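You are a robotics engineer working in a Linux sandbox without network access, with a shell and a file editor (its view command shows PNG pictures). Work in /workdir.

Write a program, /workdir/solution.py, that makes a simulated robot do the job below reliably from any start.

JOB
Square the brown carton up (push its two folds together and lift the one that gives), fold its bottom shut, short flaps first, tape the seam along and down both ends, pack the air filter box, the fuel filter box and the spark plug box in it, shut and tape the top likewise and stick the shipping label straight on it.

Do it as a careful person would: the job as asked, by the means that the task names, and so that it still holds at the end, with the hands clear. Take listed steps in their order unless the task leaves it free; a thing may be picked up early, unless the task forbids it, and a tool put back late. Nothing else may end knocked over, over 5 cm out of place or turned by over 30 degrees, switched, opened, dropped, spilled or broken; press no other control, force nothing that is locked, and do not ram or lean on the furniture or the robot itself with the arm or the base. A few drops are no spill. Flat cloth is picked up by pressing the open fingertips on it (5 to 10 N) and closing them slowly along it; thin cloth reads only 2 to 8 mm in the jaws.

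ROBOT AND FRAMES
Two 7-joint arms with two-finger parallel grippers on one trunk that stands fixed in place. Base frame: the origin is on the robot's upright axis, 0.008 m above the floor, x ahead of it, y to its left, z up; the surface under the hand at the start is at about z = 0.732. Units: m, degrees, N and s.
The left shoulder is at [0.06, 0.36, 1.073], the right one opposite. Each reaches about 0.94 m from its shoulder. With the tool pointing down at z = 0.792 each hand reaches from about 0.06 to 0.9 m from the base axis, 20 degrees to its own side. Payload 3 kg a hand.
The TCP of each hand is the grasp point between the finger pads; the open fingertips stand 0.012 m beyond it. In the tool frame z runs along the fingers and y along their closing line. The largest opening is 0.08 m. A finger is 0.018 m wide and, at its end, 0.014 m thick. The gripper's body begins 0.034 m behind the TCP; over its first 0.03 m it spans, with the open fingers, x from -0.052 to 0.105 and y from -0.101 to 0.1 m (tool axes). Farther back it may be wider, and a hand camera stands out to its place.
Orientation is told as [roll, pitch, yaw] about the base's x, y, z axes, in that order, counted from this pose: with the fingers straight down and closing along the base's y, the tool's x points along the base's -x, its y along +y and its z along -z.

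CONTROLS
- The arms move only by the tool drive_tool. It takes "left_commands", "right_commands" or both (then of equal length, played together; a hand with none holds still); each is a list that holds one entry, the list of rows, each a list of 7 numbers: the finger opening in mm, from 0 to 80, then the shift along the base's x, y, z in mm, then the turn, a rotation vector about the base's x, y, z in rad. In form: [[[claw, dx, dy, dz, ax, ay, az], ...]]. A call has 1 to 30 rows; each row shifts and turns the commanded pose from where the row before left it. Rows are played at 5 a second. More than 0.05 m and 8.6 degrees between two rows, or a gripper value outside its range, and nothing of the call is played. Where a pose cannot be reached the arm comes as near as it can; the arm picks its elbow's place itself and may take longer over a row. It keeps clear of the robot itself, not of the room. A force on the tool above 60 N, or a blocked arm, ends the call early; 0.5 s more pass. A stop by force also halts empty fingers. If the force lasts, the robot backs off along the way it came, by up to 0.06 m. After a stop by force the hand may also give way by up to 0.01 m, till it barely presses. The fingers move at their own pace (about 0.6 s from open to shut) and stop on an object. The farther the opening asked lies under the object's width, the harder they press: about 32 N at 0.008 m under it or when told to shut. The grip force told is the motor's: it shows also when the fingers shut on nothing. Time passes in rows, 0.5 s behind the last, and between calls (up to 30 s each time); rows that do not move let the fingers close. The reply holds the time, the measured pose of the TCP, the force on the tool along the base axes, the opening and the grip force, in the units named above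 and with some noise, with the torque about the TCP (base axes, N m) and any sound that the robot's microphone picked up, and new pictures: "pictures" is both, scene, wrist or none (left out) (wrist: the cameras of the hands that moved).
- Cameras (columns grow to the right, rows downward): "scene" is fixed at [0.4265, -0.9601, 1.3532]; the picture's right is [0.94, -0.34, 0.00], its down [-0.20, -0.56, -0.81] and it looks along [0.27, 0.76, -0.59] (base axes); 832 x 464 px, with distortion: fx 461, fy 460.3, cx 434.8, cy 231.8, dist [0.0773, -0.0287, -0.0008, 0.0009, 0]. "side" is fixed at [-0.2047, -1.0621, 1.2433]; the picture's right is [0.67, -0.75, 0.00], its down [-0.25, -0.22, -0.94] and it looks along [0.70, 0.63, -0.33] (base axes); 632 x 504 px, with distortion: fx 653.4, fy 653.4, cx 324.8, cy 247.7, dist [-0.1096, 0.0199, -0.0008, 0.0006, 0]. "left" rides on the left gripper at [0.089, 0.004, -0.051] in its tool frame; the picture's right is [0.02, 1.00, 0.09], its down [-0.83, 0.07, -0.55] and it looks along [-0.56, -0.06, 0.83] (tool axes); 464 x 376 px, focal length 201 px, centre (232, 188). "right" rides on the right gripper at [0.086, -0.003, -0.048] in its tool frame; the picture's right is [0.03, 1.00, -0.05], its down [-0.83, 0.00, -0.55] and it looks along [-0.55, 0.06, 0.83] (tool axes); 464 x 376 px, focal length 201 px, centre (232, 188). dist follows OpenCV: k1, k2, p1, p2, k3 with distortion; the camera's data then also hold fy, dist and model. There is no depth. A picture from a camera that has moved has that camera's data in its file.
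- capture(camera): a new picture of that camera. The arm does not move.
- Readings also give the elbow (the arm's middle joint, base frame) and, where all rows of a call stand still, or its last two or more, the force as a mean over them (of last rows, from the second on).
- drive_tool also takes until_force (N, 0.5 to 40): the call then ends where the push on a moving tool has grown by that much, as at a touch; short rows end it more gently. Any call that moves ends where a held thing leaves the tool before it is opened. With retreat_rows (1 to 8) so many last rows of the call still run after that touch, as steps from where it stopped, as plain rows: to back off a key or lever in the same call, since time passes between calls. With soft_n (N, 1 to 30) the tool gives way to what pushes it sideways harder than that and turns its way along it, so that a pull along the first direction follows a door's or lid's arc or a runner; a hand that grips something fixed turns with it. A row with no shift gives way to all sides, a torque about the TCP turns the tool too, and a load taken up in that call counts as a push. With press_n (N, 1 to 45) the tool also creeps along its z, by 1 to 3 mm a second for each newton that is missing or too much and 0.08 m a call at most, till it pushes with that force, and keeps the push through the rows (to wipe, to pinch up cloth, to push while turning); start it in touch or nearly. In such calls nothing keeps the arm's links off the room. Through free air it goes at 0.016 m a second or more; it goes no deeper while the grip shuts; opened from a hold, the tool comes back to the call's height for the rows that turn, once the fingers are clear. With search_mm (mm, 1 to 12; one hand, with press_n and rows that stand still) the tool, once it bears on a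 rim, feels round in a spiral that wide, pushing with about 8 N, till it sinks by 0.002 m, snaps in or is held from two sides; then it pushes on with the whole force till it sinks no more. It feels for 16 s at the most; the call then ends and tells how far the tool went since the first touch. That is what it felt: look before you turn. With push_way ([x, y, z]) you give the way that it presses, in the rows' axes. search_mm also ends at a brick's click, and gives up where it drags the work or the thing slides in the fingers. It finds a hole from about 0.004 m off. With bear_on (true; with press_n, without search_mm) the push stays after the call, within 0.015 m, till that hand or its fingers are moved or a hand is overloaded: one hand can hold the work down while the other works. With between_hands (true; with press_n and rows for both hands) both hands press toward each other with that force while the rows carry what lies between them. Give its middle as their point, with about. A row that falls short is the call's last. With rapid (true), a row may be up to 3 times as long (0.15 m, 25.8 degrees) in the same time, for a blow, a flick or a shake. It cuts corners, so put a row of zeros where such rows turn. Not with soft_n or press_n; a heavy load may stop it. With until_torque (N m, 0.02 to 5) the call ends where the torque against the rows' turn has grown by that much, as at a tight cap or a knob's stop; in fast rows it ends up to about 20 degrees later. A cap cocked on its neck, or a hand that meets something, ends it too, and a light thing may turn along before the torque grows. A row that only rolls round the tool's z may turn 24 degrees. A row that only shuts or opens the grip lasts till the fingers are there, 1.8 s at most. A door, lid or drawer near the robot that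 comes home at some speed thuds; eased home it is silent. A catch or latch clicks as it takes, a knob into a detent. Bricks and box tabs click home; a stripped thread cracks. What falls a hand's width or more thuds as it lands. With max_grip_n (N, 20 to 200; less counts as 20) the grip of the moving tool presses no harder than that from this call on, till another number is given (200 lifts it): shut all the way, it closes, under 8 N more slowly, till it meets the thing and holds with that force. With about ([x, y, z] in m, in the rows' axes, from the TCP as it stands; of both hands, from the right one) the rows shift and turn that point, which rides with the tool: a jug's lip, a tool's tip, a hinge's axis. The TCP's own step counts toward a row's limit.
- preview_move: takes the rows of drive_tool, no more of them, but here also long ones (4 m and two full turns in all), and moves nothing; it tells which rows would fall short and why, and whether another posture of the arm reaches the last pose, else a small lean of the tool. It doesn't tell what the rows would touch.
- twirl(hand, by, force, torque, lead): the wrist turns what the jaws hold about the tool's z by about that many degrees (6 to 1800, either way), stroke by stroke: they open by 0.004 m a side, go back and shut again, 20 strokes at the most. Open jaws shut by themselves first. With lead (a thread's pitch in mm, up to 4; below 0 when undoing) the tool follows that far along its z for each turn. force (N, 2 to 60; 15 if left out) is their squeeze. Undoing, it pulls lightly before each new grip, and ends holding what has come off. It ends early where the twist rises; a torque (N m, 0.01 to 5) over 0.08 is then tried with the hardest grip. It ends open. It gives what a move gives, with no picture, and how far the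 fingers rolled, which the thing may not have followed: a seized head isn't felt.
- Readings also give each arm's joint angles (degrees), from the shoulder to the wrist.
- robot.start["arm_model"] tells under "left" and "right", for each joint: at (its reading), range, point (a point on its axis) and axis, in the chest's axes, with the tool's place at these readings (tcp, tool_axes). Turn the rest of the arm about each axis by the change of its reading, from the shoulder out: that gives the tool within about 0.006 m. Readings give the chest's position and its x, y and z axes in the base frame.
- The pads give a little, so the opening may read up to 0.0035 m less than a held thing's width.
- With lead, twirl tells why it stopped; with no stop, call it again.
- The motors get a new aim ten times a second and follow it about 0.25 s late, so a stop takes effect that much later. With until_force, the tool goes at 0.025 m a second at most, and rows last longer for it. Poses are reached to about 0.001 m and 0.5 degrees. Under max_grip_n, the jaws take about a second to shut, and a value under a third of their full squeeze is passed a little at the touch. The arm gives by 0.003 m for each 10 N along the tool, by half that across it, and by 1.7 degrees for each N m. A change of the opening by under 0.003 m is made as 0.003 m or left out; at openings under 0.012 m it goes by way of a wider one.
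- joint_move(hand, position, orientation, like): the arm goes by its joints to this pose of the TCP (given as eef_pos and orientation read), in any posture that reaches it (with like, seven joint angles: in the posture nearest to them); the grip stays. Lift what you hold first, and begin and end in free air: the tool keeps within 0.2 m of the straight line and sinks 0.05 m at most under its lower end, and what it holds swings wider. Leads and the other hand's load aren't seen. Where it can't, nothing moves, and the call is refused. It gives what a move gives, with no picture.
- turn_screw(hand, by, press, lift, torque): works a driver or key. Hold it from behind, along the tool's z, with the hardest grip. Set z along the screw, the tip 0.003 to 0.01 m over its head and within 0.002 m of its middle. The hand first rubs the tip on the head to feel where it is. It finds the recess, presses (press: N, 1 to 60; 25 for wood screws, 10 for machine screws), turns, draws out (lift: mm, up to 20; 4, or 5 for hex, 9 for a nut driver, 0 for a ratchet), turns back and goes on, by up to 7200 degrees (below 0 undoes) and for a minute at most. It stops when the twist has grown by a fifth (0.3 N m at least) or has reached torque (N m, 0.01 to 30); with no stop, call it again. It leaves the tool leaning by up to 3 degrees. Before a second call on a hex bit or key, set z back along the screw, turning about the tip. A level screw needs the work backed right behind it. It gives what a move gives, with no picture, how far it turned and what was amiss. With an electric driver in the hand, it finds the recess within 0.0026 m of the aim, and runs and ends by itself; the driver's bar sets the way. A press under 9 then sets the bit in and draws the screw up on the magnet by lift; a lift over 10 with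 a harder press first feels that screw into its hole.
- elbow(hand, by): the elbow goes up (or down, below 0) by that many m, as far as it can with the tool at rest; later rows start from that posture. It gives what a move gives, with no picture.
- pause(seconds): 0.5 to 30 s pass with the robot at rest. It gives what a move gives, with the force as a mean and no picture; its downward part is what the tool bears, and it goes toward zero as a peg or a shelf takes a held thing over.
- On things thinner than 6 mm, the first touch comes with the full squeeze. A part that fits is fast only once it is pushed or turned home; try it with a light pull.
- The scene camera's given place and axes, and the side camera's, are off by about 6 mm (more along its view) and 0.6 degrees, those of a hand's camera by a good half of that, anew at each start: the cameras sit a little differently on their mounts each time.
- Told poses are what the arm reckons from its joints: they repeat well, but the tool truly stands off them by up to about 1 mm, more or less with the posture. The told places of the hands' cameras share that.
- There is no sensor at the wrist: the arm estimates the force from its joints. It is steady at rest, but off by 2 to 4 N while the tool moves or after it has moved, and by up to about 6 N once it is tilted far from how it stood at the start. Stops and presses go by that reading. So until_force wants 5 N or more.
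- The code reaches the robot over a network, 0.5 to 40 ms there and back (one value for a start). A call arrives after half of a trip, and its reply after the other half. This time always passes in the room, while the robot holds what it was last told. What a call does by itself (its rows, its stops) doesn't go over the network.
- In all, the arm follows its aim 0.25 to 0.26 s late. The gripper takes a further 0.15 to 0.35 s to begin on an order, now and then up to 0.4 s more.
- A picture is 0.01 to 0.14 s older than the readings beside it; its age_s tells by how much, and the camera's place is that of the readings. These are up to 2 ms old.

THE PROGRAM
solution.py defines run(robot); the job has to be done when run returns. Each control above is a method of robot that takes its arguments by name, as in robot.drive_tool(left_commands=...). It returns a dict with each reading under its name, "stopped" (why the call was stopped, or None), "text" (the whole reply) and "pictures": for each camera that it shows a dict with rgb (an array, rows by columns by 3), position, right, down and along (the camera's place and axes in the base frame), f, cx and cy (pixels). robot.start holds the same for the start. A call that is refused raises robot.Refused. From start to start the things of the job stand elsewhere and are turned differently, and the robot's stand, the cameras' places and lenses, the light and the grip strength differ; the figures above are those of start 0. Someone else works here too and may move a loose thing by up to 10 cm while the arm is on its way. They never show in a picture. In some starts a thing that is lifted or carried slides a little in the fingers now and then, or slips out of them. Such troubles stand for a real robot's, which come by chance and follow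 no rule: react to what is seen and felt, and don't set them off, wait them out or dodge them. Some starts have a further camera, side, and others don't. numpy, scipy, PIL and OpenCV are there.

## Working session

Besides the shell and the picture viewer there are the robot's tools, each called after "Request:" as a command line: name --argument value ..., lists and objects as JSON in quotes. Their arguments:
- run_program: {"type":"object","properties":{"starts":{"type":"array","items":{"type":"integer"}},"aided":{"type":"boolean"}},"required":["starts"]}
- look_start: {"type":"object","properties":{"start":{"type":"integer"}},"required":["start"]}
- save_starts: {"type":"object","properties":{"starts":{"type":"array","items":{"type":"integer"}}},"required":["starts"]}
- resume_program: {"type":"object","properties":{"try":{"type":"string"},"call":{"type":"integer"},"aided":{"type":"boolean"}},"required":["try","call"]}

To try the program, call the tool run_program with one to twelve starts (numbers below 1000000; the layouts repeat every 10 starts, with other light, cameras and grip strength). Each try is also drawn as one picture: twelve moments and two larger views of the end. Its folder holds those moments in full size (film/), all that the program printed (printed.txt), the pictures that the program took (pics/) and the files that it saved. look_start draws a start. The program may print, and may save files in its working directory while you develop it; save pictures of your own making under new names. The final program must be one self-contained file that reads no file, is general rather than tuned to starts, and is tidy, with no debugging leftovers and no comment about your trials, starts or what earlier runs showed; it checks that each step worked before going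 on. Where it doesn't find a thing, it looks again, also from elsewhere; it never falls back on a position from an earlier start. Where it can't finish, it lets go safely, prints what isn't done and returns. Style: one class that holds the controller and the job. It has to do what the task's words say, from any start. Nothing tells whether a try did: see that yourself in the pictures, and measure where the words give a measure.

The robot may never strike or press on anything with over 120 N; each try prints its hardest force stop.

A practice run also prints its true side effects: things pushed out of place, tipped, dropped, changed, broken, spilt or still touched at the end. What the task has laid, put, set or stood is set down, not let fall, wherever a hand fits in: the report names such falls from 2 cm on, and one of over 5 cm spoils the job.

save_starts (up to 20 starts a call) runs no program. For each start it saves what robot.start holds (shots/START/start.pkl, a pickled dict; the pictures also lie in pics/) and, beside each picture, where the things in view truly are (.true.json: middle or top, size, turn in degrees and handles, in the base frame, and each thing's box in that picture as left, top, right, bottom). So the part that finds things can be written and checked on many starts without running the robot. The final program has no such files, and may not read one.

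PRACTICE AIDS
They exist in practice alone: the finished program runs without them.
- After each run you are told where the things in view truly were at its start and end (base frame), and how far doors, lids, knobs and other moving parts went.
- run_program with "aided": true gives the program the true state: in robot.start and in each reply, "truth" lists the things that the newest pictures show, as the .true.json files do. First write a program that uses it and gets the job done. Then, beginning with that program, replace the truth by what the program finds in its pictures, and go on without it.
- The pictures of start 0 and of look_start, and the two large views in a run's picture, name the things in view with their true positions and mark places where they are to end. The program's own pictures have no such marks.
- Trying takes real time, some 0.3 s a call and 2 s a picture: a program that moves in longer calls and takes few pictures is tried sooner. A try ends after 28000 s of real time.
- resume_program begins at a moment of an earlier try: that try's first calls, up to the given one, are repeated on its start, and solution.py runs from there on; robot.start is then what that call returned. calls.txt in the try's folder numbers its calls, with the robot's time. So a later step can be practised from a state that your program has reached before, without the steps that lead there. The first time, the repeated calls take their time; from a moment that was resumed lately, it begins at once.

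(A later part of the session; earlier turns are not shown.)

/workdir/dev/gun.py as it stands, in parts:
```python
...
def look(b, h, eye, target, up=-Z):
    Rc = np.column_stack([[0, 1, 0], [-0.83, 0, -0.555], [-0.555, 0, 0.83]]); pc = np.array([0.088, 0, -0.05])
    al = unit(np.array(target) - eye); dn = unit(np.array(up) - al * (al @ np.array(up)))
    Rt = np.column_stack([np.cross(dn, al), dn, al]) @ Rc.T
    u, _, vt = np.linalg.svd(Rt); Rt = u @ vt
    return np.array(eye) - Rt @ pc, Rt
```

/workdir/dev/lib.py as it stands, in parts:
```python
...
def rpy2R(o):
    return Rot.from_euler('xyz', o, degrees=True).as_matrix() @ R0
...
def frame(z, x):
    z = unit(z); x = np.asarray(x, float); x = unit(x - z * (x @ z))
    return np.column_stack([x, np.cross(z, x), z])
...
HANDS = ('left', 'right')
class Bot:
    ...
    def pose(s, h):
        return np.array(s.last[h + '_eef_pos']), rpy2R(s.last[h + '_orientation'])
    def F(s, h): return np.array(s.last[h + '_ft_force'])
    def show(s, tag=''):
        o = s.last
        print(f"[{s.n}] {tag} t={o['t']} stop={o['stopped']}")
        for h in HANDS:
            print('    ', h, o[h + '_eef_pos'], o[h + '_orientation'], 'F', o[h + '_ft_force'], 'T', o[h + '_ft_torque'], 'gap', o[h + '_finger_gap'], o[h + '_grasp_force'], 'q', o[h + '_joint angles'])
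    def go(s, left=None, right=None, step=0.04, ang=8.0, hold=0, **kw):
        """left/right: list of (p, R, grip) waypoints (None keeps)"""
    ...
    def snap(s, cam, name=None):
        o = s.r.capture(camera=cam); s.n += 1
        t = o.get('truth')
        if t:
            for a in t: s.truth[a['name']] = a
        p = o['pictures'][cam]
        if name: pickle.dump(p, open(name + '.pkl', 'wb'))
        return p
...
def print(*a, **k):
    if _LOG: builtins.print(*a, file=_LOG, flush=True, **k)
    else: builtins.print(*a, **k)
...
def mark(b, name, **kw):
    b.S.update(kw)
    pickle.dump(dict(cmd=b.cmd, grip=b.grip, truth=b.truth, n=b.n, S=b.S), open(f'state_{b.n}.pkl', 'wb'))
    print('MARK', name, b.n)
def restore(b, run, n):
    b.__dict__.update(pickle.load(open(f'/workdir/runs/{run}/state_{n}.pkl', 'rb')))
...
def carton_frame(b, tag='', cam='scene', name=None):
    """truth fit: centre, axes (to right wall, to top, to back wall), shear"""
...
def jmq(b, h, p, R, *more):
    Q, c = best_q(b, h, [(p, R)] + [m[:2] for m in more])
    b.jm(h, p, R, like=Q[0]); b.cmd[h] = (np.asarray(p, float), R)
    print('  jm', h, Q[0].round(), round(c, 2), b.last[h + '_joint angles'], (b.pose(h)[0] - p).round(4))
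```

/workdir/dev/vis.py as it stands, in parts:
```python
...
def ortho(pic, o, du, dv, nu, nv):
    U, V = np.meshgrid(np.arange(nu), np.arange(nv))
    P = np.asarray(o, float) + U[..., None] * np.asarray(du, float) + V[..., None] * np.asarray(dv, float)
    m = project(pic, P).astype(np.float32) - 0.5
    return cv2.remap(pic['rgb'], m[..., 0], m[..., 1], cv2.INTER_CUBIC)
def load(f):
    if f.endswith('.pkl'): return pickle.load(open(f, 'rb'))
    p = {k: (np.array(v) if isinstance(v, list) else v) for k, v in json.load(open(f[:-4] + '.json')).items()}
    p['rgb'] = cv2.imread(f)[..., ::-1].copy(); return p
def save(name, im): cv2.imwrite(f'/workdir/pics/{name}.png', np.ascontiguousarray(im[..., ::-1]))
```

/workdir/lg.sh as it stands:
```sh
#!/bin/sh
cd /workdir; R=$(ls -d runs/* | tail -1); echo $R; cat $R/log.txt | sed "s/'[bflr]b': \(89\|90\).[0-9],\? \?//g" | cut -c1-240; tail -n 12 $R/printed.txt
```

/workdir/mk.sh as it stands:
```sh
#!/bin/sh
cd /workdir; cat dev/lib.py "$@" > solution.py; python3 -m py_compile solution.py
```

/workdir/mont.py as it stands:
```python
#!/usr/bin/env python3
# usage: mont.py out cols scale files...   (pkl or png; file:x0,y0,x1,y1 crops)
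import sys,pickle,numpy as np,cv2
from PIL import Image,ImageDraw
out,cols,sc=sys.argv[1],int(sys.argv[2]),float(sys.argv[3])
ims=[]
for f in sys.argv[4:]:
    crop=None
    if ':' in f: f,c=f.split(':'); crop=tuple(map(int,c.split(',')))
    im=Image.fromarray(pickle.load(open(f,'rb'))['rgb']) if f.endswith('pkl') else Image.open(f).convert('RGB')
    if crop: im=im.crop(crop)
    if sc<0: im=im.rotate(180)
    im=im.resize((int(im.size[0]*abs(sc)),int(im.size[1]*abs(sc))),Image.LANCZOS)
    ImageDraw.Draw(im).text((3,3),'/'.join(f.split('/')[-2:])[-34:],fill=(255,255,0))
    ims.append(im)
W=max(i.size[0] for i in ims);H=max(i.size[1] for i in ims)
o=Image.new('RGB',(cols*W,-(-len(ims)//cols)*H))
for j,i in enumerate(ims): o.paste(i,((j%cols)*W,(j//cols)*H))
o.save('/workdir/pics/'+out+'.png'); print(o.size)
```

View /workdir/pics/o.png

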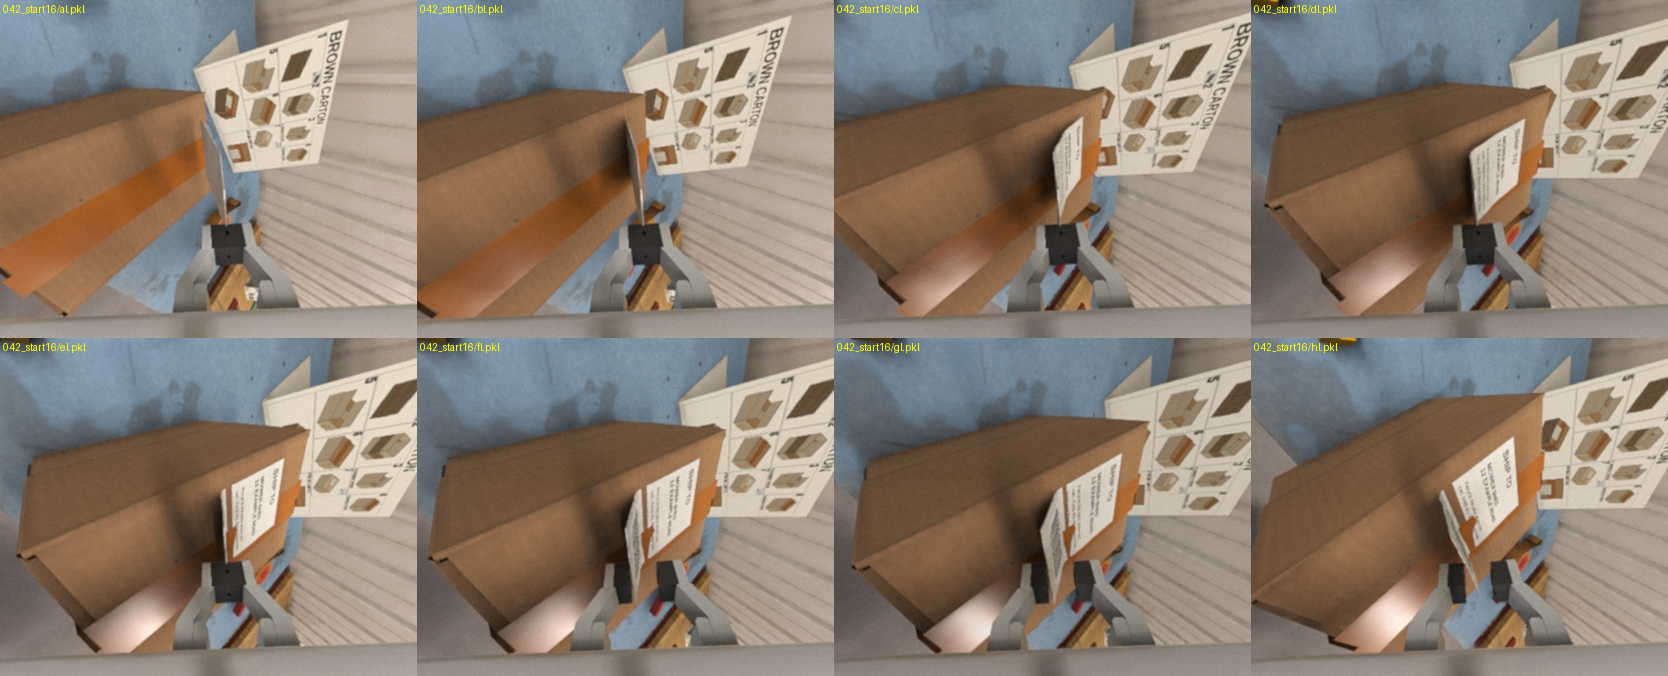

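```bash
cd /workdir && cat > dev/e27.py <<'E'
def lab(b, n):
    b.snap('scene', n + 's'); b.snap('left', n + 'l'); L = b.truth['shipping label']; o = b.last
    print(n, {k: v for k, v in L.items() if k not in ('box', 'name', 'size')}, 'F', o['left_ft_force'], o['left_eef_pos'], o['left_finger_gap'], o['right_ft_force'])
def run(robot):
    b = Bot(robot); restore(b, '041_start16', 151); zt = 0.746
    C, R, th = carton_frame(b); d = R[:, 0]; s = np.cross(Z, d); H = C + 0.0522 * Z + 0.025 * s; print(H)
    def T(p, x, z, g=0): a = np.radians(p); return H + x * d + z * Z, frame(d * np.cos(a) - Z * np.sin(a), s), g
    def Pr(x, z, l=25, g=30): a = np.radians(l); R = frame(-d * np.sin(a) * 0 + s * np.sin(a) - Z * np.cos(a), s); return H + x * d + z * Z - R @ [-0.0087, 0, 0.0117], R, g
    def P2(x, z, g=30): return H + x * d + (z + 0.0117) * Z, frame(-Z, d), g
    b.go(left=(b.cmd['left'][0] + 0.12 * Z, None)); b.go(right=([0.55, -0.4, 1.0], None))
    b.go(left=T(40, -0.025, 0.12))
    b.go(left=[T(40, -0.025, 0.085), T(40, -0.044, 0.06), T(40, -0.054, 0.04)], step=0.005); lab(b, 'a')
    jmq(b, 'right', P2(0.04, 0.05)[0] - 0.15 * s, P2(0, 0)[1], P2(0.04, 0)); b.go(right=P2(0.04, 0.03)); b.go(right=P2(0.04, -0.005), step=0.004, hold=1); lab(b, 'b'); b.show()
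    mark(b, 'held')
    b.go(left=T(40, -0.054, 0.04, 16), hold=2); lab(b, 'c')
    for k in range(1, 9):
        b.go(left=T(40, -0.054 - 0.003 * k, 0.04, 16), step=0.002, hold=2); print(k, b.F('left'), b.F('right'), b.pose('left')[0])
    lab(b, 'd')
    b.go(left=T(40, -0.12, 0.05, 16), step=0.004); lab(b, 'e')
    mark(b, 'off')
    b.go(left=T(40, -0.18, 0.09, 80))
    b.go(right=P2(0.04, 0.02), step=0.004); lab(b, 'f')
    for x in (0, -0.04):
        b.go(right=[P2(x, 0.03), P2(x, -0.005)], step=0.004, hold=2); b.go(right=P2(x, 0.03), step=0.004); lab(b, 'g' if x == 0 else 'h')
    b.go(right=P2(0, 0.13)); carton_frame(b); b.snap('right', 'z')
E
./mk.sh dev/gun.py dev/e27.py
```

```text
(no output)
```

Request:
resume_program --try "041_start16" --call 151 --aided true

```text
start 16: the program ran to its end; ended at 409 s after 43 calls; force stops 0; side effects: none; picture: runs/043_start16/film.png
truly, at the start (base frame, m): brown carton middle [0.703, -0.138, 0.747], turned -86.0 degrees; air filter box middle [0.68, 0.252, 0.765], turned 167.0 degrees; brown carton inside top [0.658, -0.141, 0.824], turned -86.0 degrees; fuel filter box middle [0.796, 0.106, 0.765], turned 158.0 degrees; spark plug box middle [0.667, 0.14, 0.759], turned 64.0 degrees; shipping label middle [0.857, 0.215, 0.821], turned -112.0 degrees; brown carton back bottom flap middle [0.625, -0.294, 0.756], turned to 0.0 degrees (shut 90.0, open 0.0); brown carton right bottom flap middle [0.632, -0.328, 0.75], turned to -0.0 degrees (shut 90.0, open 0.0); brown carton back wall middle [0.714, -0.287, 0.756], turned to 178.0 degrees (shut 90.0, open 0.0); brown carton right wall middle [0.716, -0.322, 0.75], turned to 2.0 degrees (shut 90.0, open 0.0); brown carton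 front bottom flap middle [0.614, -0.144, 0.747], turned to 0.0 degrees (shut 90.0, open 0.0); brown carton left bottom flap middle [0.616, -0.109, 0.754], turned to 0.0 degrees (shut 90.0, open 0.0); brown carton back top flap middle [0.802, -0.281, 0.756], turned to 0.0 degrees (shut 90.0, open 0.0); brown carton left wall middle [0.7, -0.103, 0.754], turned to 2.0 degrees (shut 90.0, open 0.0); brown carton right top flap middle [0.801, -0.316, 0.75], turned to -0.0 degrees (shut 90.0, open 0.0); label feeder middle [0.881, 0.205, 0.783], turned -112.0 degrees
truly, at the end (base frame, m): brown carton middle [0.634, -0.152, 0.872], turned -20.0 degrees; air filter box middle [0.706, 0.243, 0.765], turned 167.0 degrees; brown carton inside top [0.66, -0.08, 0.917], turned -20.0 degrees; fuel filter box middle [0.796, 0.106, 0.765], turned 158.0 degrees; spark plug box middle [0.667, 0.14, 0.759], turned 64.0 degrees; shipping label middle [0.673, -0.057, 0.925], turned -110.0 degrees; brown carton back bottom flap middle [0.679, -0.046, 0.923], turned to 90.3 degrees (shut 90.0, open 0.0); brown carton left bottom flap middle [0.593, -0.057, 0.919], turned to 90.0 degrees (shut 90.0, open 0.0); brown carton front bottom flap middle [0.647, -0.116, 0.923], turned to 90.2 degrees (shut 90.0, open 0.0); brown carton left wall middle [0.558, -0.043, 0.872], turned to 87.4 degrees (shut 90.0, open 0.0); brown carton right bottom flap middle [0.733, -0.104, 0.919], turned to 90.0 degrees (shut 90.0, open 0.0); brown carton back wall middle [0.692, -0.01, 0.872], turned to 92.6 degrees (shut 90.0, open 0.0); brown carton right wall middle [0.769, -0.119, 0.872], turned to 87.4 degrees (shut 90.0, open 0.0); brown carton left top flap middle [0.558, -0.043, 0.787], turned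 to -0.0 degrees (shut 90.0, open 0.0); brown carton back top flap middle [0.692, -0.011, 0.783], turned to 1.5 degrees (shut 90.0, open 0.0); brown carton front top flap middle [0.634, -0.152, 0.783], turned to 0.2 degrees (shut 90.0, open 0.0)
truly, parts that move: brown carton back bottom flap turns from 90 (shut) to 0 (open) degrees: 0 at the start, 0 to 90.3 on the way, 90.3 at the end; brown carton right bottom flap turns from 90 (shut) to 0 (open) degrees: -0 at the start, -0 to 90 on the way, 90 at the end; brown carton back wall turns from 90 (shut) to 0 (open) degrees: 178 at the start, 92.6 to 178 on the way, 92.6 at the end; brown carton right wall turns from 90 (shut) to 0 (open) degrees: 2 at the start, 2 to 87.4 on the way, 87.4 at the end; brown carton front bottom flap turns from 90 (shut) to 0 (open) degrees: 0 at the start, 0 to 90.3 on the way, 90.2 at the end; brown carton left bottom flap turns from 90 (shut) to 0 (open) degrees: 0 at the start, 0 to 90 on the way, 90 at the end; brown carton back top flap turns from 90 (shut) to 0 (open) degrees: 0 at the start, 0 to 1.9 on the way, 1.5 at the end; brown carton left wall turns from 90 (shut) to 0 (open) degrees: 2 at the start, 2 to 87.4 on the way, 87.4 at the end
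```

```bash
cd /workdir && ./lg.sh; R=$(ls -d runs/* | tail -1); python3 mont.py o 4 0.8 $(for k in b c d e f g h; do echo $R/${k}l.pkl; done) $R/z.pkl
```

```text
runs/043_start16
   TEXT ['taken']
  CARTON  [ 0.6648 -0.081   0.872 ] u [ 0.941 -0.338  0.   ] top [ 0.  0. -1.] th 87.4 {'bt': 1.0, 'ft': 0.8, }
[ 0.6732 -0.0575  0.9242]
a {'centre': [0.677, -0.06, 0.941], 'yaw': -110.0, 'tilt': 12, 'foot_top_z': [0.924, 0.959]} F [1.2, 2.9, -0.4] [0.6228, -0.039, 0.964] 0.0 [0.2, 0.8, -1.3]
  jm right [  20.   17.   -6.  109.    2.   54. -148.] 0.0 [18.5, 16.6, -5.2, 109.5, 1.9, 53.6, -147.7] [-0.0003 -0.0017  0.0006]
b {'centre': [0.677, -0.059, 0.942], 'yaw': -110.0, 'tilt': 16, 'foot_top_z': [0.924, 0.959]} F [1.9, 1.3, -0.6] [0.6227, -0.0386, 0.9645] 0.0 [-0.3, -1.2, 10.2]
[163]  t=373.8 stop=None
     left [0.6227, -0.0386, 0.9645] [50.0, 0.1, -109.7] F [1.9, 1.3, -0.6] T [0.01, 0.04, -0.15] gap 0.0 56.8 q [75.2, 32.2, -39.8, 123.7, 6.5, -15.5, -68.3]
     right [0.7107, -0.0703, 0.9366] [-0.1, 0.0, 160.4] F [-0.3, -1.2, 10.2] T [0.04, 0.06, 0.22] gap 0.0299 0.3 q [-24.5, 84.5, 93.3, 80.2, -85.1, 94.1, -104.4]
MARK held 163
c {'centre': [0.675, -0.059, 0.938], 'yaw': -110.0, 'tilt': 15, 'foot_top_z': [0.924, 0.953]} F [0.8, 1.2, -0.1] [0.6221, -0.0387, 0.9644] 0.016 [0.1, -1.2, 9.8]
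1 [0.5 1.2 0. ] [-0.1 -0.7  9.6] [ 0.6198 -0.0376  0.9648]
2 [-0.2  0.5  0.3] [ 0.2 -0.8  9.7] [ 0.6167 -0.0364  0.9649]
3 [0.1 0.1 0. ] [ 0.1 -0.6  9.9] [ 0.6136 -0.0357  0.9647]
4 [-1.8  1.4  0. ] [ 0.3 -0.6  9.9] [ 0.6105 -0.035   0.9649]
5 [-1.9  1.6  0.1] [ 0.2 -0.8  9.9] [ 0.6084 -0.0336  0.9641]
6 [-1.3  1.4 -0.3] [ 0.2 -0.8  9.8] [ 0.6052 -0.0325  0.9645]
7 [-0.8  1.9 -0.6] [ 0.2 -0.6  9.7] [ 0.6025 -0.0316  0.9646]
8 [-1.3  0.7 -0.3] [ 0.3 -0.6  9.7] [ 0.5995 -0.0306  0.9641]
d {'centre': [0.673, -0.057, 0.926], 'yaw': -110.0, 'tilt': 5, 'foot_top_z': [0.924, 0.928]} F [-1.3, 0.7, -0.3] [0.5995, -0.0306, 0.9641] 0.016 [0.3, -0.6, 9.7]
e {'centre': [0.673, -0.057, 0.926], 'yaw': -110.0, 'tilt': 5, 'foot_top_z': [0.924, 0.928]} F [-1.1, 1.7, -0.9] [0.5602, -0.0162, 0.9742] 0.016 [0.5, -0.2, 9.6]
MARK off 179
f {'centre': [0.673, -0.058, 0.925], 'yaw': -110.0, 'tilt': 0, 'foot_top_z': [0.924, 0.925]} F [0.2, 1.9, -1.8] [0.5045, 0.0039, 1.0145] 0.08 [0.7, 0.1, -2.2]
g {'centre': [0.673, -0.057, 0.925], 'yaw': -110.0, 'tilt': 0, 'foot_top_z': [0.924, 0.925]} F [0.7, 2.2, -1.5] [0.5045, 0.0038, 1.0145] 0.08 [0.6, -0.7, -2.3]
h {'centre': [0.673, -0.057, 0.925], 'yaw': -110.0, 'tilt': 0, 'foot_top_z': [0.924, 0.925]} F [0.2, 1.8, -1.9] [0.5045, 0.0038, 1.0145] 0.08 [-0.5, 1.1, -2.6]
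  CARTON  [ 0.6631 -0.081   0.872 ] u [ 0.941 -0.338 -0.   ] top [-0.  0. -1.] th 87.4 {'bt': 1.5, }
(1484, 600)
```

View /workdir/pics/o.png

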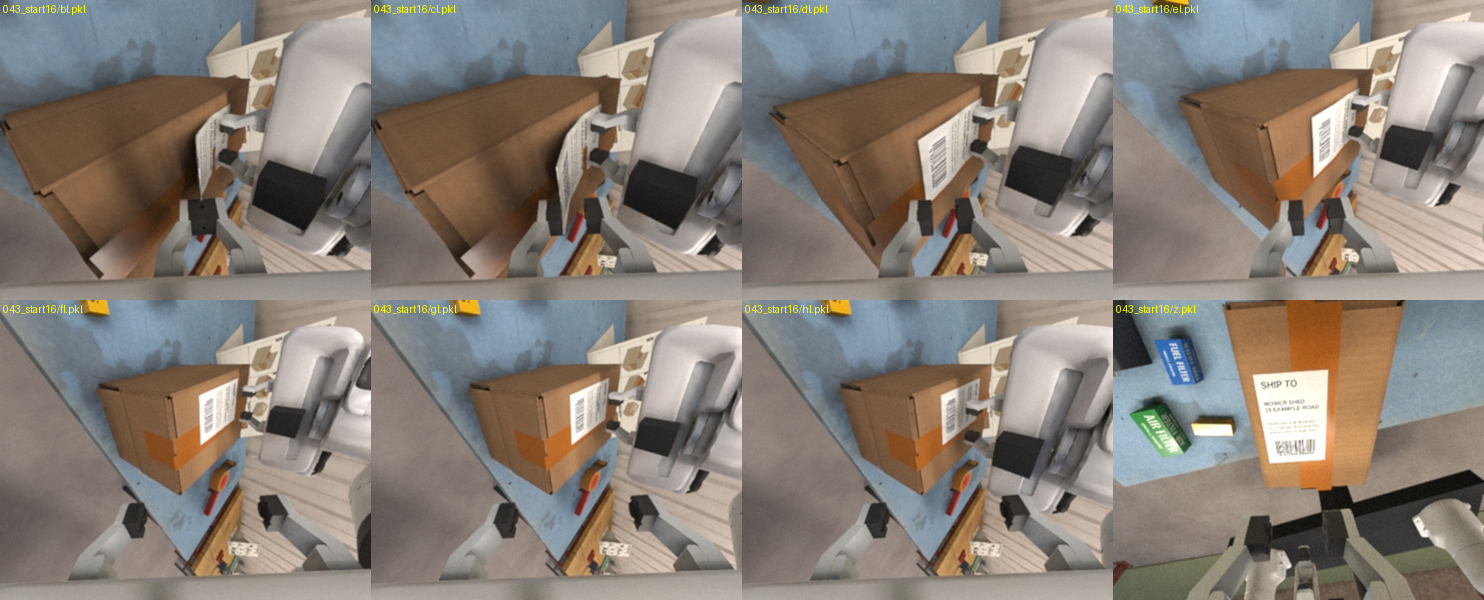

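```bash
cd /workdir
cat > dev/e28.py <<'E'
def run(robot):
    b = Bot(robot); restore(b, '039_start16', 162); zt = 0.746
    P = np.array([0.62, -0.2, 1.05]); R = frame(-Z, -Y)
    b.go(left=(b.cmd['left'][0] + 0.1 * Z + 0.1 * Y, None), right=(b.cmd['right'][0] + 0.1 * Z, None))
    jmq(b, 'right', P, R)
    jmq(b, 'left', *look(b, 'left', P + 0.33 * Y + 0.06 * Z, P - 0.06 * Z, -Z)); p = b.snap('left', 'x'); pickle.dump(b.pose('right'), open('xp.pkl', 'wb'))
    b.go(right=(P, frame(-Z, -X))); p = b.snap('left', 'y'); pickle.dump(b.pose('right'), open('yp.pkl', 'wb'))
E
./mk.sh dev/gun.py dev/e28.py
```

```text
(no output)
```

Request:
resume_program --try "039_start16" --call 162 --aided true

```text
start 16: the program ran to its end; ended at 426 s after 6 calls; force stops 0; side effects: none; picture: runs/044_start16/film.png
truly, at the start (base frame, m): brown carton middle [0.703, -0.138, 0.747], turned -86.0 degrees; air filter box middle [0.68, 0.252, 0.765], turned 167.0 degrees; brown carton inside top [0.658, -0.141, 0.824], turned -86.0 degrees; fuel filter box middle [0.796, 0.106, 0.765], turned 158.0 degrees; spark plug box middle [0.667, 0.14, 0.759], turned 64.0 degrees; shipping label middle [0.857, 0.215, 0.821], turned -112.0 degrees; brown carton back bottom flap middle [0.625, -0.294, 0.756], turned to 0.0 degrees (shut 90.0, open 0.0); brown carton right bottom flap middle [0.632, -0.328, 0.75], turned to -0.0 degrees (shut 90.0, open 0.0); brown carton back wall middle [0.714, -0.287, 0.756], turned to 178.0 degrees (shut 90.0, open 0.0); brown carton right wall middle [0.716, -0.322, 0.75], turned to 2.0 degrees (shut 90.0, open 0.0); brown carton front bottom flap middle [0.614, -0.144, 0.747], turned to 0.0 degrees (shut 90.0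, open 0.0); brown carton left bottom flap middle [0.616, -0.109, 0.754], turned to 0.0 degrees (shut 90.0, open 0.0); brown carton back top flap middle [0.802, -0.281, 0.756], turned to 0.0 degrees (shut 90.0, open 0.0); brown carton left wall middle [0.7, -0.103, 0.754], turned to 2.0 degrees (shut 90.0, open 0.0); brown carton right top flap middle [0.801, -0.316, 0.75], turned to -0.0 degrees (shut 90.0, open 0.0); label feeder middle [0.881, 0.205, 0.783], turned -112.0 degrees
truly, at the end (base frame, m): brown carton middle [0.637, -0.153, 0.798], turned 160.0 degrees; air filter box middle [0.68, 0.252, 0.765], turned 167.0 degrees; brown carton inside top [0.663, -0.081, 0.753], turned 160.0 degrees; fuel filter box middle [0.796, 0.106, 0.765], turned 158.0 degrees; spark plug box middle [0.648, 0.123, 0.759], turned 65.0 degrees; shipping label middle [0.857, 0.215, 0.821], turned -112.0 degrees; brown carton front top flap middle [0.626, -0.184, 0.869], turned to -57.8 degrees (shut 90.0, open 0.0); brown carton back top flap middle [0.695, 0.023, 0.869], turned to -57.8 degrees (shut 90.0, open 0.0); brown carton right top flap middle [0.555, -0.042, 0.883], turned to 0.1 degrees (shut 90.0, open 0.0); brown carton left top flap middle [0.765, -0.118, 0.883], turned to 0.0 degrees (shut 90.0, open 0.0); brown carton back wall middle [0.684, -0.007, 0.798], turned to 92.5 degrees (shut 90.0, open 0.0); brown carton right wall middle [0.555, -0.042, 0.798], turned to 87.5 degrees (shut 90.0, open 0.0); brown carton left wall middle [0.765, -0.118, 0.798], turned to 87.5 degrees (shut 90.0, open 0.0); brown carton right bottom flap middle [0.592, -0.053, 0.751], turned to 89.9 degrees (shut 90.0, open 0.0); brown carton back bottom flap middle [0.67, -0.043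, 0.747], turned to 90.2 degrees (shut 90.0, open 0.0); brown carton front bottom flap middle [0.65, -0.118, 0.747], turned to 90.2 degrees (shut 90.0, open 0.0)
truly, parts that move: brown carton back bottom flap turns from 90 (shut) to 0 (open) degrees: 0 at the start, 0 to 90.2 on the way, 90.2 at the end; brown carton right bottom flap turns from 90 (shut) to 0 (open) degrees: -0 at the start, -0 to 89.9 on the way, 89.9 at the end; brown carton back wall turns from 90 (shut) to 0 (open) degrees: 178 at the start, 92.5 to 178 on the way, 92.5 at the end; brown carton right wall turns from 90 (shut) to 0 (open) degrees: 2 at the start, 2 to 87.5 on the way, 87.5 at the end; brown carton front bottom flap turns from 90 (shut) to 0 (open) degrees: 0 at the start, 0 to 90.2 on the way, 90.2 at the end; brown carton left bottom flap turns from 90 (shut) to 0 (open) degrees: 0 at the start, 0 to 89.9 on the way, 89.9 at the end; brown carton back top flap turns from 90 (shut) to 0 (open) degrees: 0 at the start, -57.8 to 0 on the way, -57.8 at the end; brown carton left wall turns from 90 (shut) to 0 (open) degrees: 2 at the start, 2 to 87.5 on the way, 87.5 at the end
```

```bash
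cd /workdir && ./lg.sh; python3 - <<'E'
exec(open('dev/vis.py').read())
import glob
r=sorted(glob.glob('runs/*'))[-1]; out=[]
for k,ax in (('x',1),('y',0)):
    p=load(f'{r}/{k}.pkl'); P,R=pickle.load(open(f'{r}/{k}p.pkl','rb')); s=0.0005
    im=ortho(p,P-0.15*R[:,ax]-0.32*R[:,2],R[:,ax]*s,R[:,2]*s,600,700).copy()
    for a in range(-14,15,2):
        for z in range(-30,3,2): cv2.circle(im,(300+a*20,640+z*20),2 if a%10==0 and z%10==0 else 1,(255,0,0),-1)
    out.append(im)
save('o',np.hstack(out))
E
```

```text
runs/044_start16
   TEXT ['taken']
  jm right [ 19.   7.  -3. 113.   0.  60. -74.] 0.0 [17.2, 7.0, -1.3, 112.9, 0.2, 60.2, -74.1] [-0.0001 -0.0003 -0.0008]
  jm left [  6.  28.   3. 116. 104.  94.  36.] 0.17 [7.1, 27.6, 2.3, 115.8, 105.0, 94.9, 36.2] [ 0.0003 -0.0003 -0.0005]
```

View /workdir/pics/o.png

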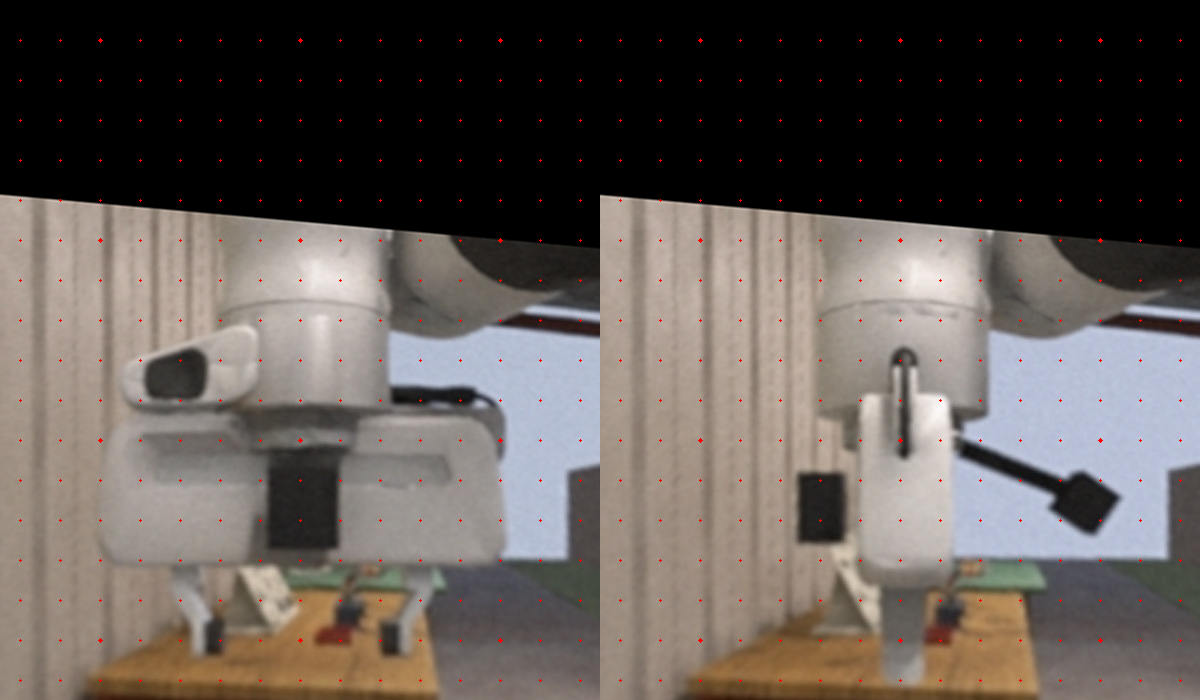

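```bash
cd /workdir
cat summ.py; df -h /workdir | tail -1; du -sh runs shots
```

```text
import json,glob,pickle,sys
for s in range(20):
    th={}
    for f in glob.glob(f'shots/{s}/pics/*.true.json'):
        for t in json.load(open(f))['things']:
            th[t['name']]=t
    st=pickle.load(open(f'shots/{s}/start.pkl','rb'))
    print('== start',s,list(st['pictures']), 'L',st['left_eef_pos'],'R',st['right_eef_pos'], 'scene',st['pictures']['scene']['position'], st['pictures']['scene']['rgb'].shape,st['pictures']['scene']['f'])
    for n,t in th.items():
        if 'moves' in t: continue
        print('  ',n,t.get('centre',t.get('top')),t.get('size'),t.get('yaw'),t.get('foot_top_z'),t.get('handles',''))
/dev/vda        252G  2.2G   80G   3% /
669M	runs
91M	shots
```

Request:
save_starts --starts '[20,21,22,23,24,25,26,27,28,29,30,31,32,33,34,35,36,37,38,39]'

```text
shots/20: start.pkl, pics/000_scene.true.json, pics/000_right.true.json, pics/000_left.true.json, pics/000_side.true.json
shots/21: start.pkl, pics/000_scene.true.json, pics/000_right.true.json, pics/000_left.true.json, pics/000_side.true.json
shots/22: start.pkl, pics/000_scene.true.json, pics/000_right.true.json, pics/000_left.true.json, pics/000_side.true.json
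shots/23: start.pkl, pics/000_scene.true.json, pics/000_right.true.json, pics/000_left.true.json, pics/000_side.true.json
shots/24: start.pkl, pics/000_scene.true.json, pics/000_right.true.json, pics/000_left.true.json, pics/000_side.true.json
shots/25: start.pkl, pics/000_scene.true.json, pics/000_right.true.json, pics/000_left.true.json, pics/000_side.true.json
shots/26: start.pkl, pics/000_scene.true.json, pics/000_right.true.json, pics/000_left.true.json, pics/000_side.true.json
shots/27: start.pkl, pics/000_scene.true.json, pics/000_right.true.json, pics/000_left.true.json, pics/000_side.true.json
shots/28: start.pkl, pics/000_scene.true.json, pics/000_right.true.json, pics/000_left.true.json, pics/000_side.true.json
shots/29: start.pkl, pics/000_scene.true.json, pics/000_right.true.json, pics/000_left.true.json, pics/000_side.true.json
shots/30: start.pkl, pics/000_scene.true.json, pics/000_right.true.json, pics/000_left.true.json, pics/000_side.true.json
shots/31: start.pkl, pics/000_scene.true.json, pics/000_right.true.json, pics/000_left.true.json, pics/000_side.true.json
shots/32: start.pkl, pics/000_scene.true.json, pics/000_right.true.json, pics/000_left.true.json, pics/000_side.true.json
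shots/33: start.pkl, pics/000_scene.true.json, pics/000_right.true.json, pics/000_left.true.json, pics/000_side.true.json
shots/34: start.pkl, pics/000_scene.true.json, pics/000_right.true.json, pics/000_left.true.json, pics/000_side.true.json
shots/35: start.pkl, pics/000_scene.true.json, pics/000_right.true.json, pics/000_left.true.json, pics/000_side.true.json
shots/36: start.pkl, pics/000_scene.true.json, pics/000_right.true.json, pics/000_left.true.json, pics/000_side.true.json
shots/37: start.pkl, pics/000_scene.true.json, pics/000_right.true.json, pics/000_left.true.json, pics/000_side.true.json
shots/38: start.pkl, pics/000_scene.true.json, pics/000_right.true.json, pics/000_left.true.json, pics/000_side.true.json
shots/39: start.pkl, pics/000_scene.true.json, pics/000_right.true.json, pics/000_left.true.json, pics/000_side.true.json
```

```bash
cd /workdir && python3 - <<'E'
import json,glob,pickle,numpy as np
exec(open('dev/lib.py').read())
for s in sorted(range(40),key=lambda s:(s%10,s)):
    th={}
    for f in glob.glob(f'shots/{s}/pics/*.true.json'):
        for t in json.load(open(f))['things']: th[t['name']]=t
    st=pickle.load(open(f'shots/{s}/start.pkl','rb'))
    g=lambda n,k: th.get(n,{}).get(k)
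    cams=[(rpy2R(st[h+'_orientation']).T@(st['pictures'][h]['position']-np.array(st[h+'_eef_pos']))*1000).round().astype(int).tolist() for h in HANDS]
    mm=lambda v: v and [int(round(x*1000)) for x in v]
    print(s,mm(g('brown carton','size')),mm(g('brown carton','centre')),mm(g('air filter box','size')),mm(g('spark plug box','size')),[g(n,'tilt') for n in('air filter box','fuel filter box','spark plug box')],mm(g('shipping label','size')),mm(g('red tape gun','size')),cams[0],round(st['pictures']['left']['f']),st['pictures']['left']['rgb'].shape[:2]) if s<30 else None
E
```

```text
0 [220, 101, 4] [660, -335, 734] [103, 51, 37] [79, 26, 26] [0, 0, 0] [76, 114, 0] None [89, 4, -50] 201 (376, 464)
10 [220, 101, 4] [659, -336, 734] [103, 51, 37] [79, 26, 26] [0, 0, 0] [76, 114, 0] None [84, 3, -47] 204 (376, 464)
20 [220, 101, 4] [660, -335, 734] [103, 51, 37] [79, 26, 26] [0, 0, 0] [76, 114, 0] None [93, 2, -49] 204 (376, 464)
1 [220, 101, 4] [755, -373, 745] [102, 51, 37] [79, 26, 26] [0, 0, 0] [76, 114, 0] None [88, -3, -52] 223 (376, 464)
11 [220, 101, 4] [755, -373, 745] [102, 51, 37] [79, 26, 26] [0, 0, 0] [76, 114, 0] None [90, -3, -47] 197 (376, 464)
21 [220, 101, 4] [755, -373, 745] [102, 51, 37] [79, 26, 26] [0, 0, 0] [76, 114, 0] [307, 125, 58] [91, 2, -51] 227 (376, 464)
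2 [220, 101, 4] [738, -39, 744] [104, 52, 38] [81, 27, 27] [0, 0, 0] [76, 114, 0] None [89, -1, -50] 220 (376, 464)
12 None None [104, 52, 38] [81, 27, 27] [0, 0, 0] [76, 114, 0] None [88, -2, -48] 182 (376, 464)
22 [220, 101, 4] [738, -38, 744] [104, 52, 38] [81, 27, 27] [0, 0, 0] [76, 114, 0] None [88, -1, -52] 197 (376, 464)
3 [220, 101, 4] [740, 1, 749] [111, 56, 40] [86, 28, 28] [0, 0, 0] [76, 114, 0] None [93, -5, -52] 214 (376, 464)
13 [220, 101, 4] [740, 1, 749] [111, 56, 40] [86, 28, 28] [0, 0, 0] [76, 114, 0] None [92, -5, -53] 213 (376, 464)
23 [220, 101, 4] [740, 1, 749] [111, 56, 40] [86, 28, 28] [0, 0, 0] [76, 114, 0] None [94, -5, -51] 197 (376, 464)
4 [220, 101, 4] [715, -127, 746] [107, 54, 39] [83, 27, 27] [0, 0, 0] [76, 114, 0] None [90, 6, -50] 198 (376, 464)
14 [220, 101, 4] [715, -127, 746] [107, 54, 39] [83, 27, 27] [0, 0, 0] [76, 114, 0] None [86, 5, -48] 208 (376, 464)
24 [220, 101, 4] [715, -127, 746] [107, 54, 39] [83, 27, 27] [0, 0, 0] [76, 114, 0] None [88, 3, -49] 213 (376, 464)
5 [220, 101, 4] [700, -160, 742] [117, 58, 42] [90, 30, 30] [0, 0, 0] [76, 114, 0] None [93, -6, -49] 193 (376, 464)
15 [220, 101, 4] [700, -160, 742] [117, 58, 42] [90, 30, 30] [0, 0, 0] [76, 114, 0] None [86, -4, -49] 213 (376, 464)
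25 [220, 101, 4] [700, -161, 742] [117, 58, 42] [90, 30, 30] [0, 0, 0] [76, 114, 0] None [92, 6, -50] 207 (376, 464)
6 [220, 101, 4] [703, -138, 747] [108, 54, 39] [84, 28, 28] [0, 0, 0] [76, 114, 0] None [90, -3, -49] 190 (376, 464)
16 [220, 101, 4] [703, -138, 747] [108, 54, 39] [84, 28, 28] [0, 0, 0] [76, 114, 0] None [96, -3, -53] 199 (376, 464)
26 [220, 101, 4] [703, -138, 747] [108, 54, 39] [84, 28, 28] [0, 0, 0] [76, 114, 0] None [91, 3, -49] 216 (376, 464)
7 [220, 101, 4] [726, -34, 739] [117, 59, 43] [91, 30, 30] [0, 0, 0] [76, 114, 0] None [84, 5, -48] 218 (376, 464)
17 [220, 101, 4] [726, -34, 739] [117, 59, 43] [91, 30, 30] [0, 0, 0] [76, 114, 0] None [89, 3, -52] 192 (376, 464)
27 [220, 101, 4] [726, -34, 739] [117, 59, 43] [91, 30, 30] [0, 0, 0] [76, 114, 0] None [89, 0, -47] 187 (376, 464)
8 [220, 101, 4] [662, -298, 745] [106, 53, 39] [82, 27, 27] [0, 0, 0] [76, 114, 0] [307, 125, 58] [90, -4, -53] 205 (376, 464)
18 [220, 101, 4] [662, -298, 745] [106, 53, 39] [82, 27, 27] [0, 0, 0] [76, 114, 0] None [86, 4, -52] 187 (376, 464)
28 [220, 101, 4] [662, -298, 745] [106, 53, 39] [82, 27, 27] [0, 0, 0] [76, 114, 0] None [87, -1, -52] 197 (376, 464)
9 [220, 101, 4] [720, -77, 740] [118, 59, 43] [91, 30, 30] [0, 0, 0] [76, 114, 0] None [87, 5, -49] 190 (376, 464)
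19 [220, 101, 4] [720, -77, 740] [118, 59, 43] [91, 30, 30] [0, 0, 0] [76, 114, 0] None [88, -6, -47] 193 (376, 464)
29 [220, 101, 4] [720, -77, 740] [118, 59, 43] [91, 30, 30] [0, 0, 0] [76, 114, 0] None [86, 5, -50] 198 (376, 464)
```

```bash
cd /workdir && grep -v "TEXT\|jm " runs/040_start16/log.txt | cut -c1-200 | sed 's/u \[[^]]*\] top \[[^]]*\]//' | sed "s/'[bflr]b': \(89\|90\).[0-9],\? \?//g" | head -24; grep -v "TEXT\|jm " runs/023_start16/log.txt | sed 's/u \[[^]]*\] top \[[^]]*\]//' | cut -c1-150 | head -22;  grep -v "TEXT\|jm " runs/039_start16/log.txt | sed 's/u \[[^]]*\] top \[[^]]*\]//' | sed "s/'[bflr]b': \(89\|90\).[0-9],\? \?//g"| cut -c1-150 | tail -13
```

```text
  CARTON  [ 0.6603 -0.08    0.798 ]  th 87.5 {'bt': -57.8, 'ft': -57.8, }
[168]  L [0.5494, -0.0384, 0.8453] F[7.6, 2.3, 4.0] R [0.7717, -0.1201, 0.8549] F[-3.2, -0.9, 5.3]
  CARTON over [ 0.66   -0.0795  0.798 ]  th 87.5 {'bt': -57.7, 'ft': -57.8, 'lt': 94.7, 'rt': 93.6}
  CARTON rest [ 0.6596 -0.0795  0.798 ]  th 87.5 {'bt': -57.7, 'ft': -57.8, 'lt': 56.8, 'rt': 56.0}
[175] 0 L [0.7056, 0.0446, 0.8907] F[2.3, 4.0, 0.8] R [0.6155, -0.2053, 0.8903] F[-0.6, -3.1, -2.0]
  CARTON  [ 0.6595 -0.0812  0.799 ]  th 87.5 {'bt': 0.7, 'ft': 1.0, 'lt': 56.7, 'rt': 55.9}
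[177] 10 L [0.706, 0.0443, 0.8912] F[6.9, 16.4, 0.3] R [0.6181, -0.2022, 0.8892] F[-5.1, -14.7, -1.8]
  CARTON  [ 0.6619 -0.0796  0.7986]  th 87.5 {'bt': 1.1, 'ft': 1.2, 'lt': 56.7, 'rt': 55.9}
[179] 20 L [0.7063, 0.041, 0.8909] F[9.1, 24.0, 3.0] R [0.6206, -0.1977, 0.888] F[-8.2, -21.2, -1.1]
  CARTON  [ 0.6635 -0.078   0.798 ]  th 89.8 {'bt': 4.7, 'ft': 4.8, 'lt': 56.9, 'rt': 56.1}
[185]  L [0.5435, -0.0365, 0.8296] F[5.6, -0.2, 4.3] R [0.7771, -0.1225, 0.8399] F[-2.7, -0.8, 4.7]
  CARTON over [ 0.659 -0.081  0.798]  th 89.8 {'bt': -13.7, 'ft': -14.3, 'lt': 124.6, 'rt': 121.2}
  CARTON rest [ 0.658 -0.081  0.798]  th 89.8 {'bt': -13.7, 'ft': -14.3, 'lt': 75.6, 'rt': 73.6}
[192] 0 L [0.706, 0.0439, 0.8905] F[4.9, 4.7, 0.7] R [0.6157, -0.2047, 0.89] F[0.8, -2.8, 0.2]
  CARTON  [ 0.6583 -0.079   0.798 ]  th 89.8 {'bt': 2.2, 'ft': 1.2, 'lt': 75.5, 'rt': 73.5}
[194] 10 L [0.7041, 0.0372, 0.8902] F[4.3, 7.6, 1.1] R [0.6181, -0.1976, 0.8894] F[-0.7, -5.4, -1.1]
  CARTON  [ 0.658  -0.0791  0.798 ]  th 89.8 {'bt': 9.3, 'ft': 9.8, 'lt': 75.5, 'rt': 73.6}
[196] 20 L [0.7046, 0.0362, 0.89] F[8.4, 18.4, 3.1] R [0.6204, -0.1946, 0.8891] F[-6.9, -16.8, 2.0]
  CARTON  [ 0.6595 -0.0787  0.798 ]  th 89.8 {'bt': 9.8, 'ft': 10.4, 'lt': 75.5, 'rt': 73.8}
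  CARTON  [ 0.6405 -0.1405  0.872 ]  th 90.8 {'ft': 1.1}
[39]  L [0.626, 0.0704, 0.9557] F[1.0, 2.7, -0.9] R [0.6552, -0.3518, 0.9562] F[-0.1, 0.5, -1.0]
[40]  L [0.6337, -0.0141, 0.9232] F[-0.3, 7.3, 5.6] R [0.6499, -0.2665, 0.9232] F[1.1, -5.4, 4.3]
  CARTON  [ 0.6418 -0.1405  0.872 ]  th 90.4 {'ft': 0.8, 'lb': 78.9, 'rb': 78.8}
[42] 100 L [0.6336, -0.0145, 0.9187] F[0.1, 6.6, 6.2] R [0.6495, -0.2655, 0.9187] F[2.1, -4.4, 4.4]
  CARTON  [ 0.6416 -0.1405  0.872 ]  th 90.4 {'ft': 0.9, 'lb': 88.7, 'rb': 87.6}
[44] 110 L [0.6336, -0.0145, 0.9141] F[0.6, 6.0, 8.9] R [0.6498, -0.2657, 0.9137] F[0.4, -3.3, 5.0]
  CARTON  [ 0.6418 -0.1405  0.872 ]  th 90.4 {'ft': 0.9, 'lb': 97.9, 'rb': 97.7}
[46] 120 L [0.6333, -0.0144, 0.9108] F[2.1, 5.3, 9.4] R [0.6494, -0.2662, 0.9099] F[0.3, -0.7, 5.9]
  CARTON  [ 0.6416 -0.1405  0.872 ]  th 90.4 {'ft': 1.0, 'lb': 105.5, 'rb': 105.8}
[48] 130 L [0.6333, -0.0125, 0.906] F[2.7, 2.8, 7.9] R [0.6498, -0.2678, 0.9047] F[-1.4, 0.2, 6.8]
  CARTON  [ 0.6416 -0.1405  0.872 ]  th 90.4 {'ft': 1.0, 'lb': 115.5, 'rb': 116.6}
[50] 140 L [0.6326, -0.0104, 0.9014] F[3.1, 1.8, 7.2] R [0.6497, -0.27, 0.9004] F[-0.7, 1.2, 6.0]
  CARTON  [ 0.6412 -0.1405  0.872 ]  th 90.3 {'ft': 1.2, 'lb': 126.0, 'rb': 125.9}
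[52] 150 L [0.6321, -0.0078, 0.898] F[3.7, -0.9, 5.8] R [0.6495, -0.2727, 0.897] F[0.0, 4.4, 5.2]
  CARTON  [ 0.6408 -0.1405  0.872 ]  th 90.3 {'ft': 1.4, 'lb': 135.1, 'rb': 134.5}
[54] 160 L [0.6316, -0.004, 0.8948] F[4.4, -1.5, 6.3] R [0.6498, -0.2767, 0.8931] F[-0.1, 5.2, 3.6]
  CARTON  [ 0.6408 -0.1405  0.872 ]  th 90.2 {'ft': 1.6, 'lb': 145.8, 'rb': 145.6}
[56] 170 L [0.6305, 0.0001, 0.892] F[1.9, -1.9, 5.5] R [0.65, -0.2809, 0.8904] F[0.9, 5.9, 0.7]
  CARTON  [ 0.6405 -0.1405  0.872 ]  th 90.0 {'ft': 1.6, 'lb': 156.3, 'rb': 155.8}
  CARTON again [ 0.6405 -0.1405  0.872 ]  th 90.0 {'ft': 1.4, 'lb': 148.0, 'rb': 147.6}
  CARTON free [ 0.6405 -0.1405  0.872 ]  th 89.8 {'ft': 1.2, 'lb': 86.9, 'rb': 86.6}
[149]  L [0.696, 0.02, 0.8958] F[1.0, 0.7, 0.0] R [0.6229, -0.1796, 0.8956] F[1.4, 1.1, -2.9]
[150] 20 L [0.7042, 0.0432, 0.8928] F[-3.3, -6.5, 0.5] R [0.6144, -0.203, 0.8937] F[3.5, 6.9, -2.5]
  CARTON  [ 0.659  -0.0806  0.7981]  th 87.5 {'bt': -18.3, 'ft': -17.2, }
[152] 40 L [0.709, 0.0565, 0.8859] F[-2.0, -5.7, 2.7] R [0.6094, -0.217, 0.8864] F[2.7, 9.2, -0.7]
  CARTON  [ 0.6593 -0.0802  0.798 ]  th 87.5 {'bt': -36.1, 'ft': -34.8, }
[154] 60 L [0.7134, 0.0679, 0.8739] F[-3.0, -6.6, 2.8] R [0.6055, -0.2287, 0.8747] F[0.5, 7.2, 2.8]
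  CARTON  [ 0.6598 -0.0802  0.798 ]  th 87.5 {'bt': -56.6, 'ft': -55.1, }
[156] 80 L [0.7166, 0.0748, 0.8582] F[-2.2, -4.4, 4.3] R [0.6034, -0.2359, 0.859] F[1.0, 5.2, 3.6]
  CARTON  [ 0.66  -0.08   0.798]  th 87.5 {'bt': -77.3, 'ft': -75.9, }
[158] 100 L [0.7173, 0.0764, 0.8426] F[-2.0, -0.8, 6.7] R [0.6031, -0.2374, 0.8414] F[1.7, 1.8, 5.7]
  CARTON  [ 0.6603 -0.08    0.798 ]  th 87.5 {'bt': -96.4, 'ft': -96.6, }
  CARTON  [ 0.66  -0.08   0.798]  th 87.5 {'bt': -57.6, 'ft': -57.7, }
MARK spread 162
```

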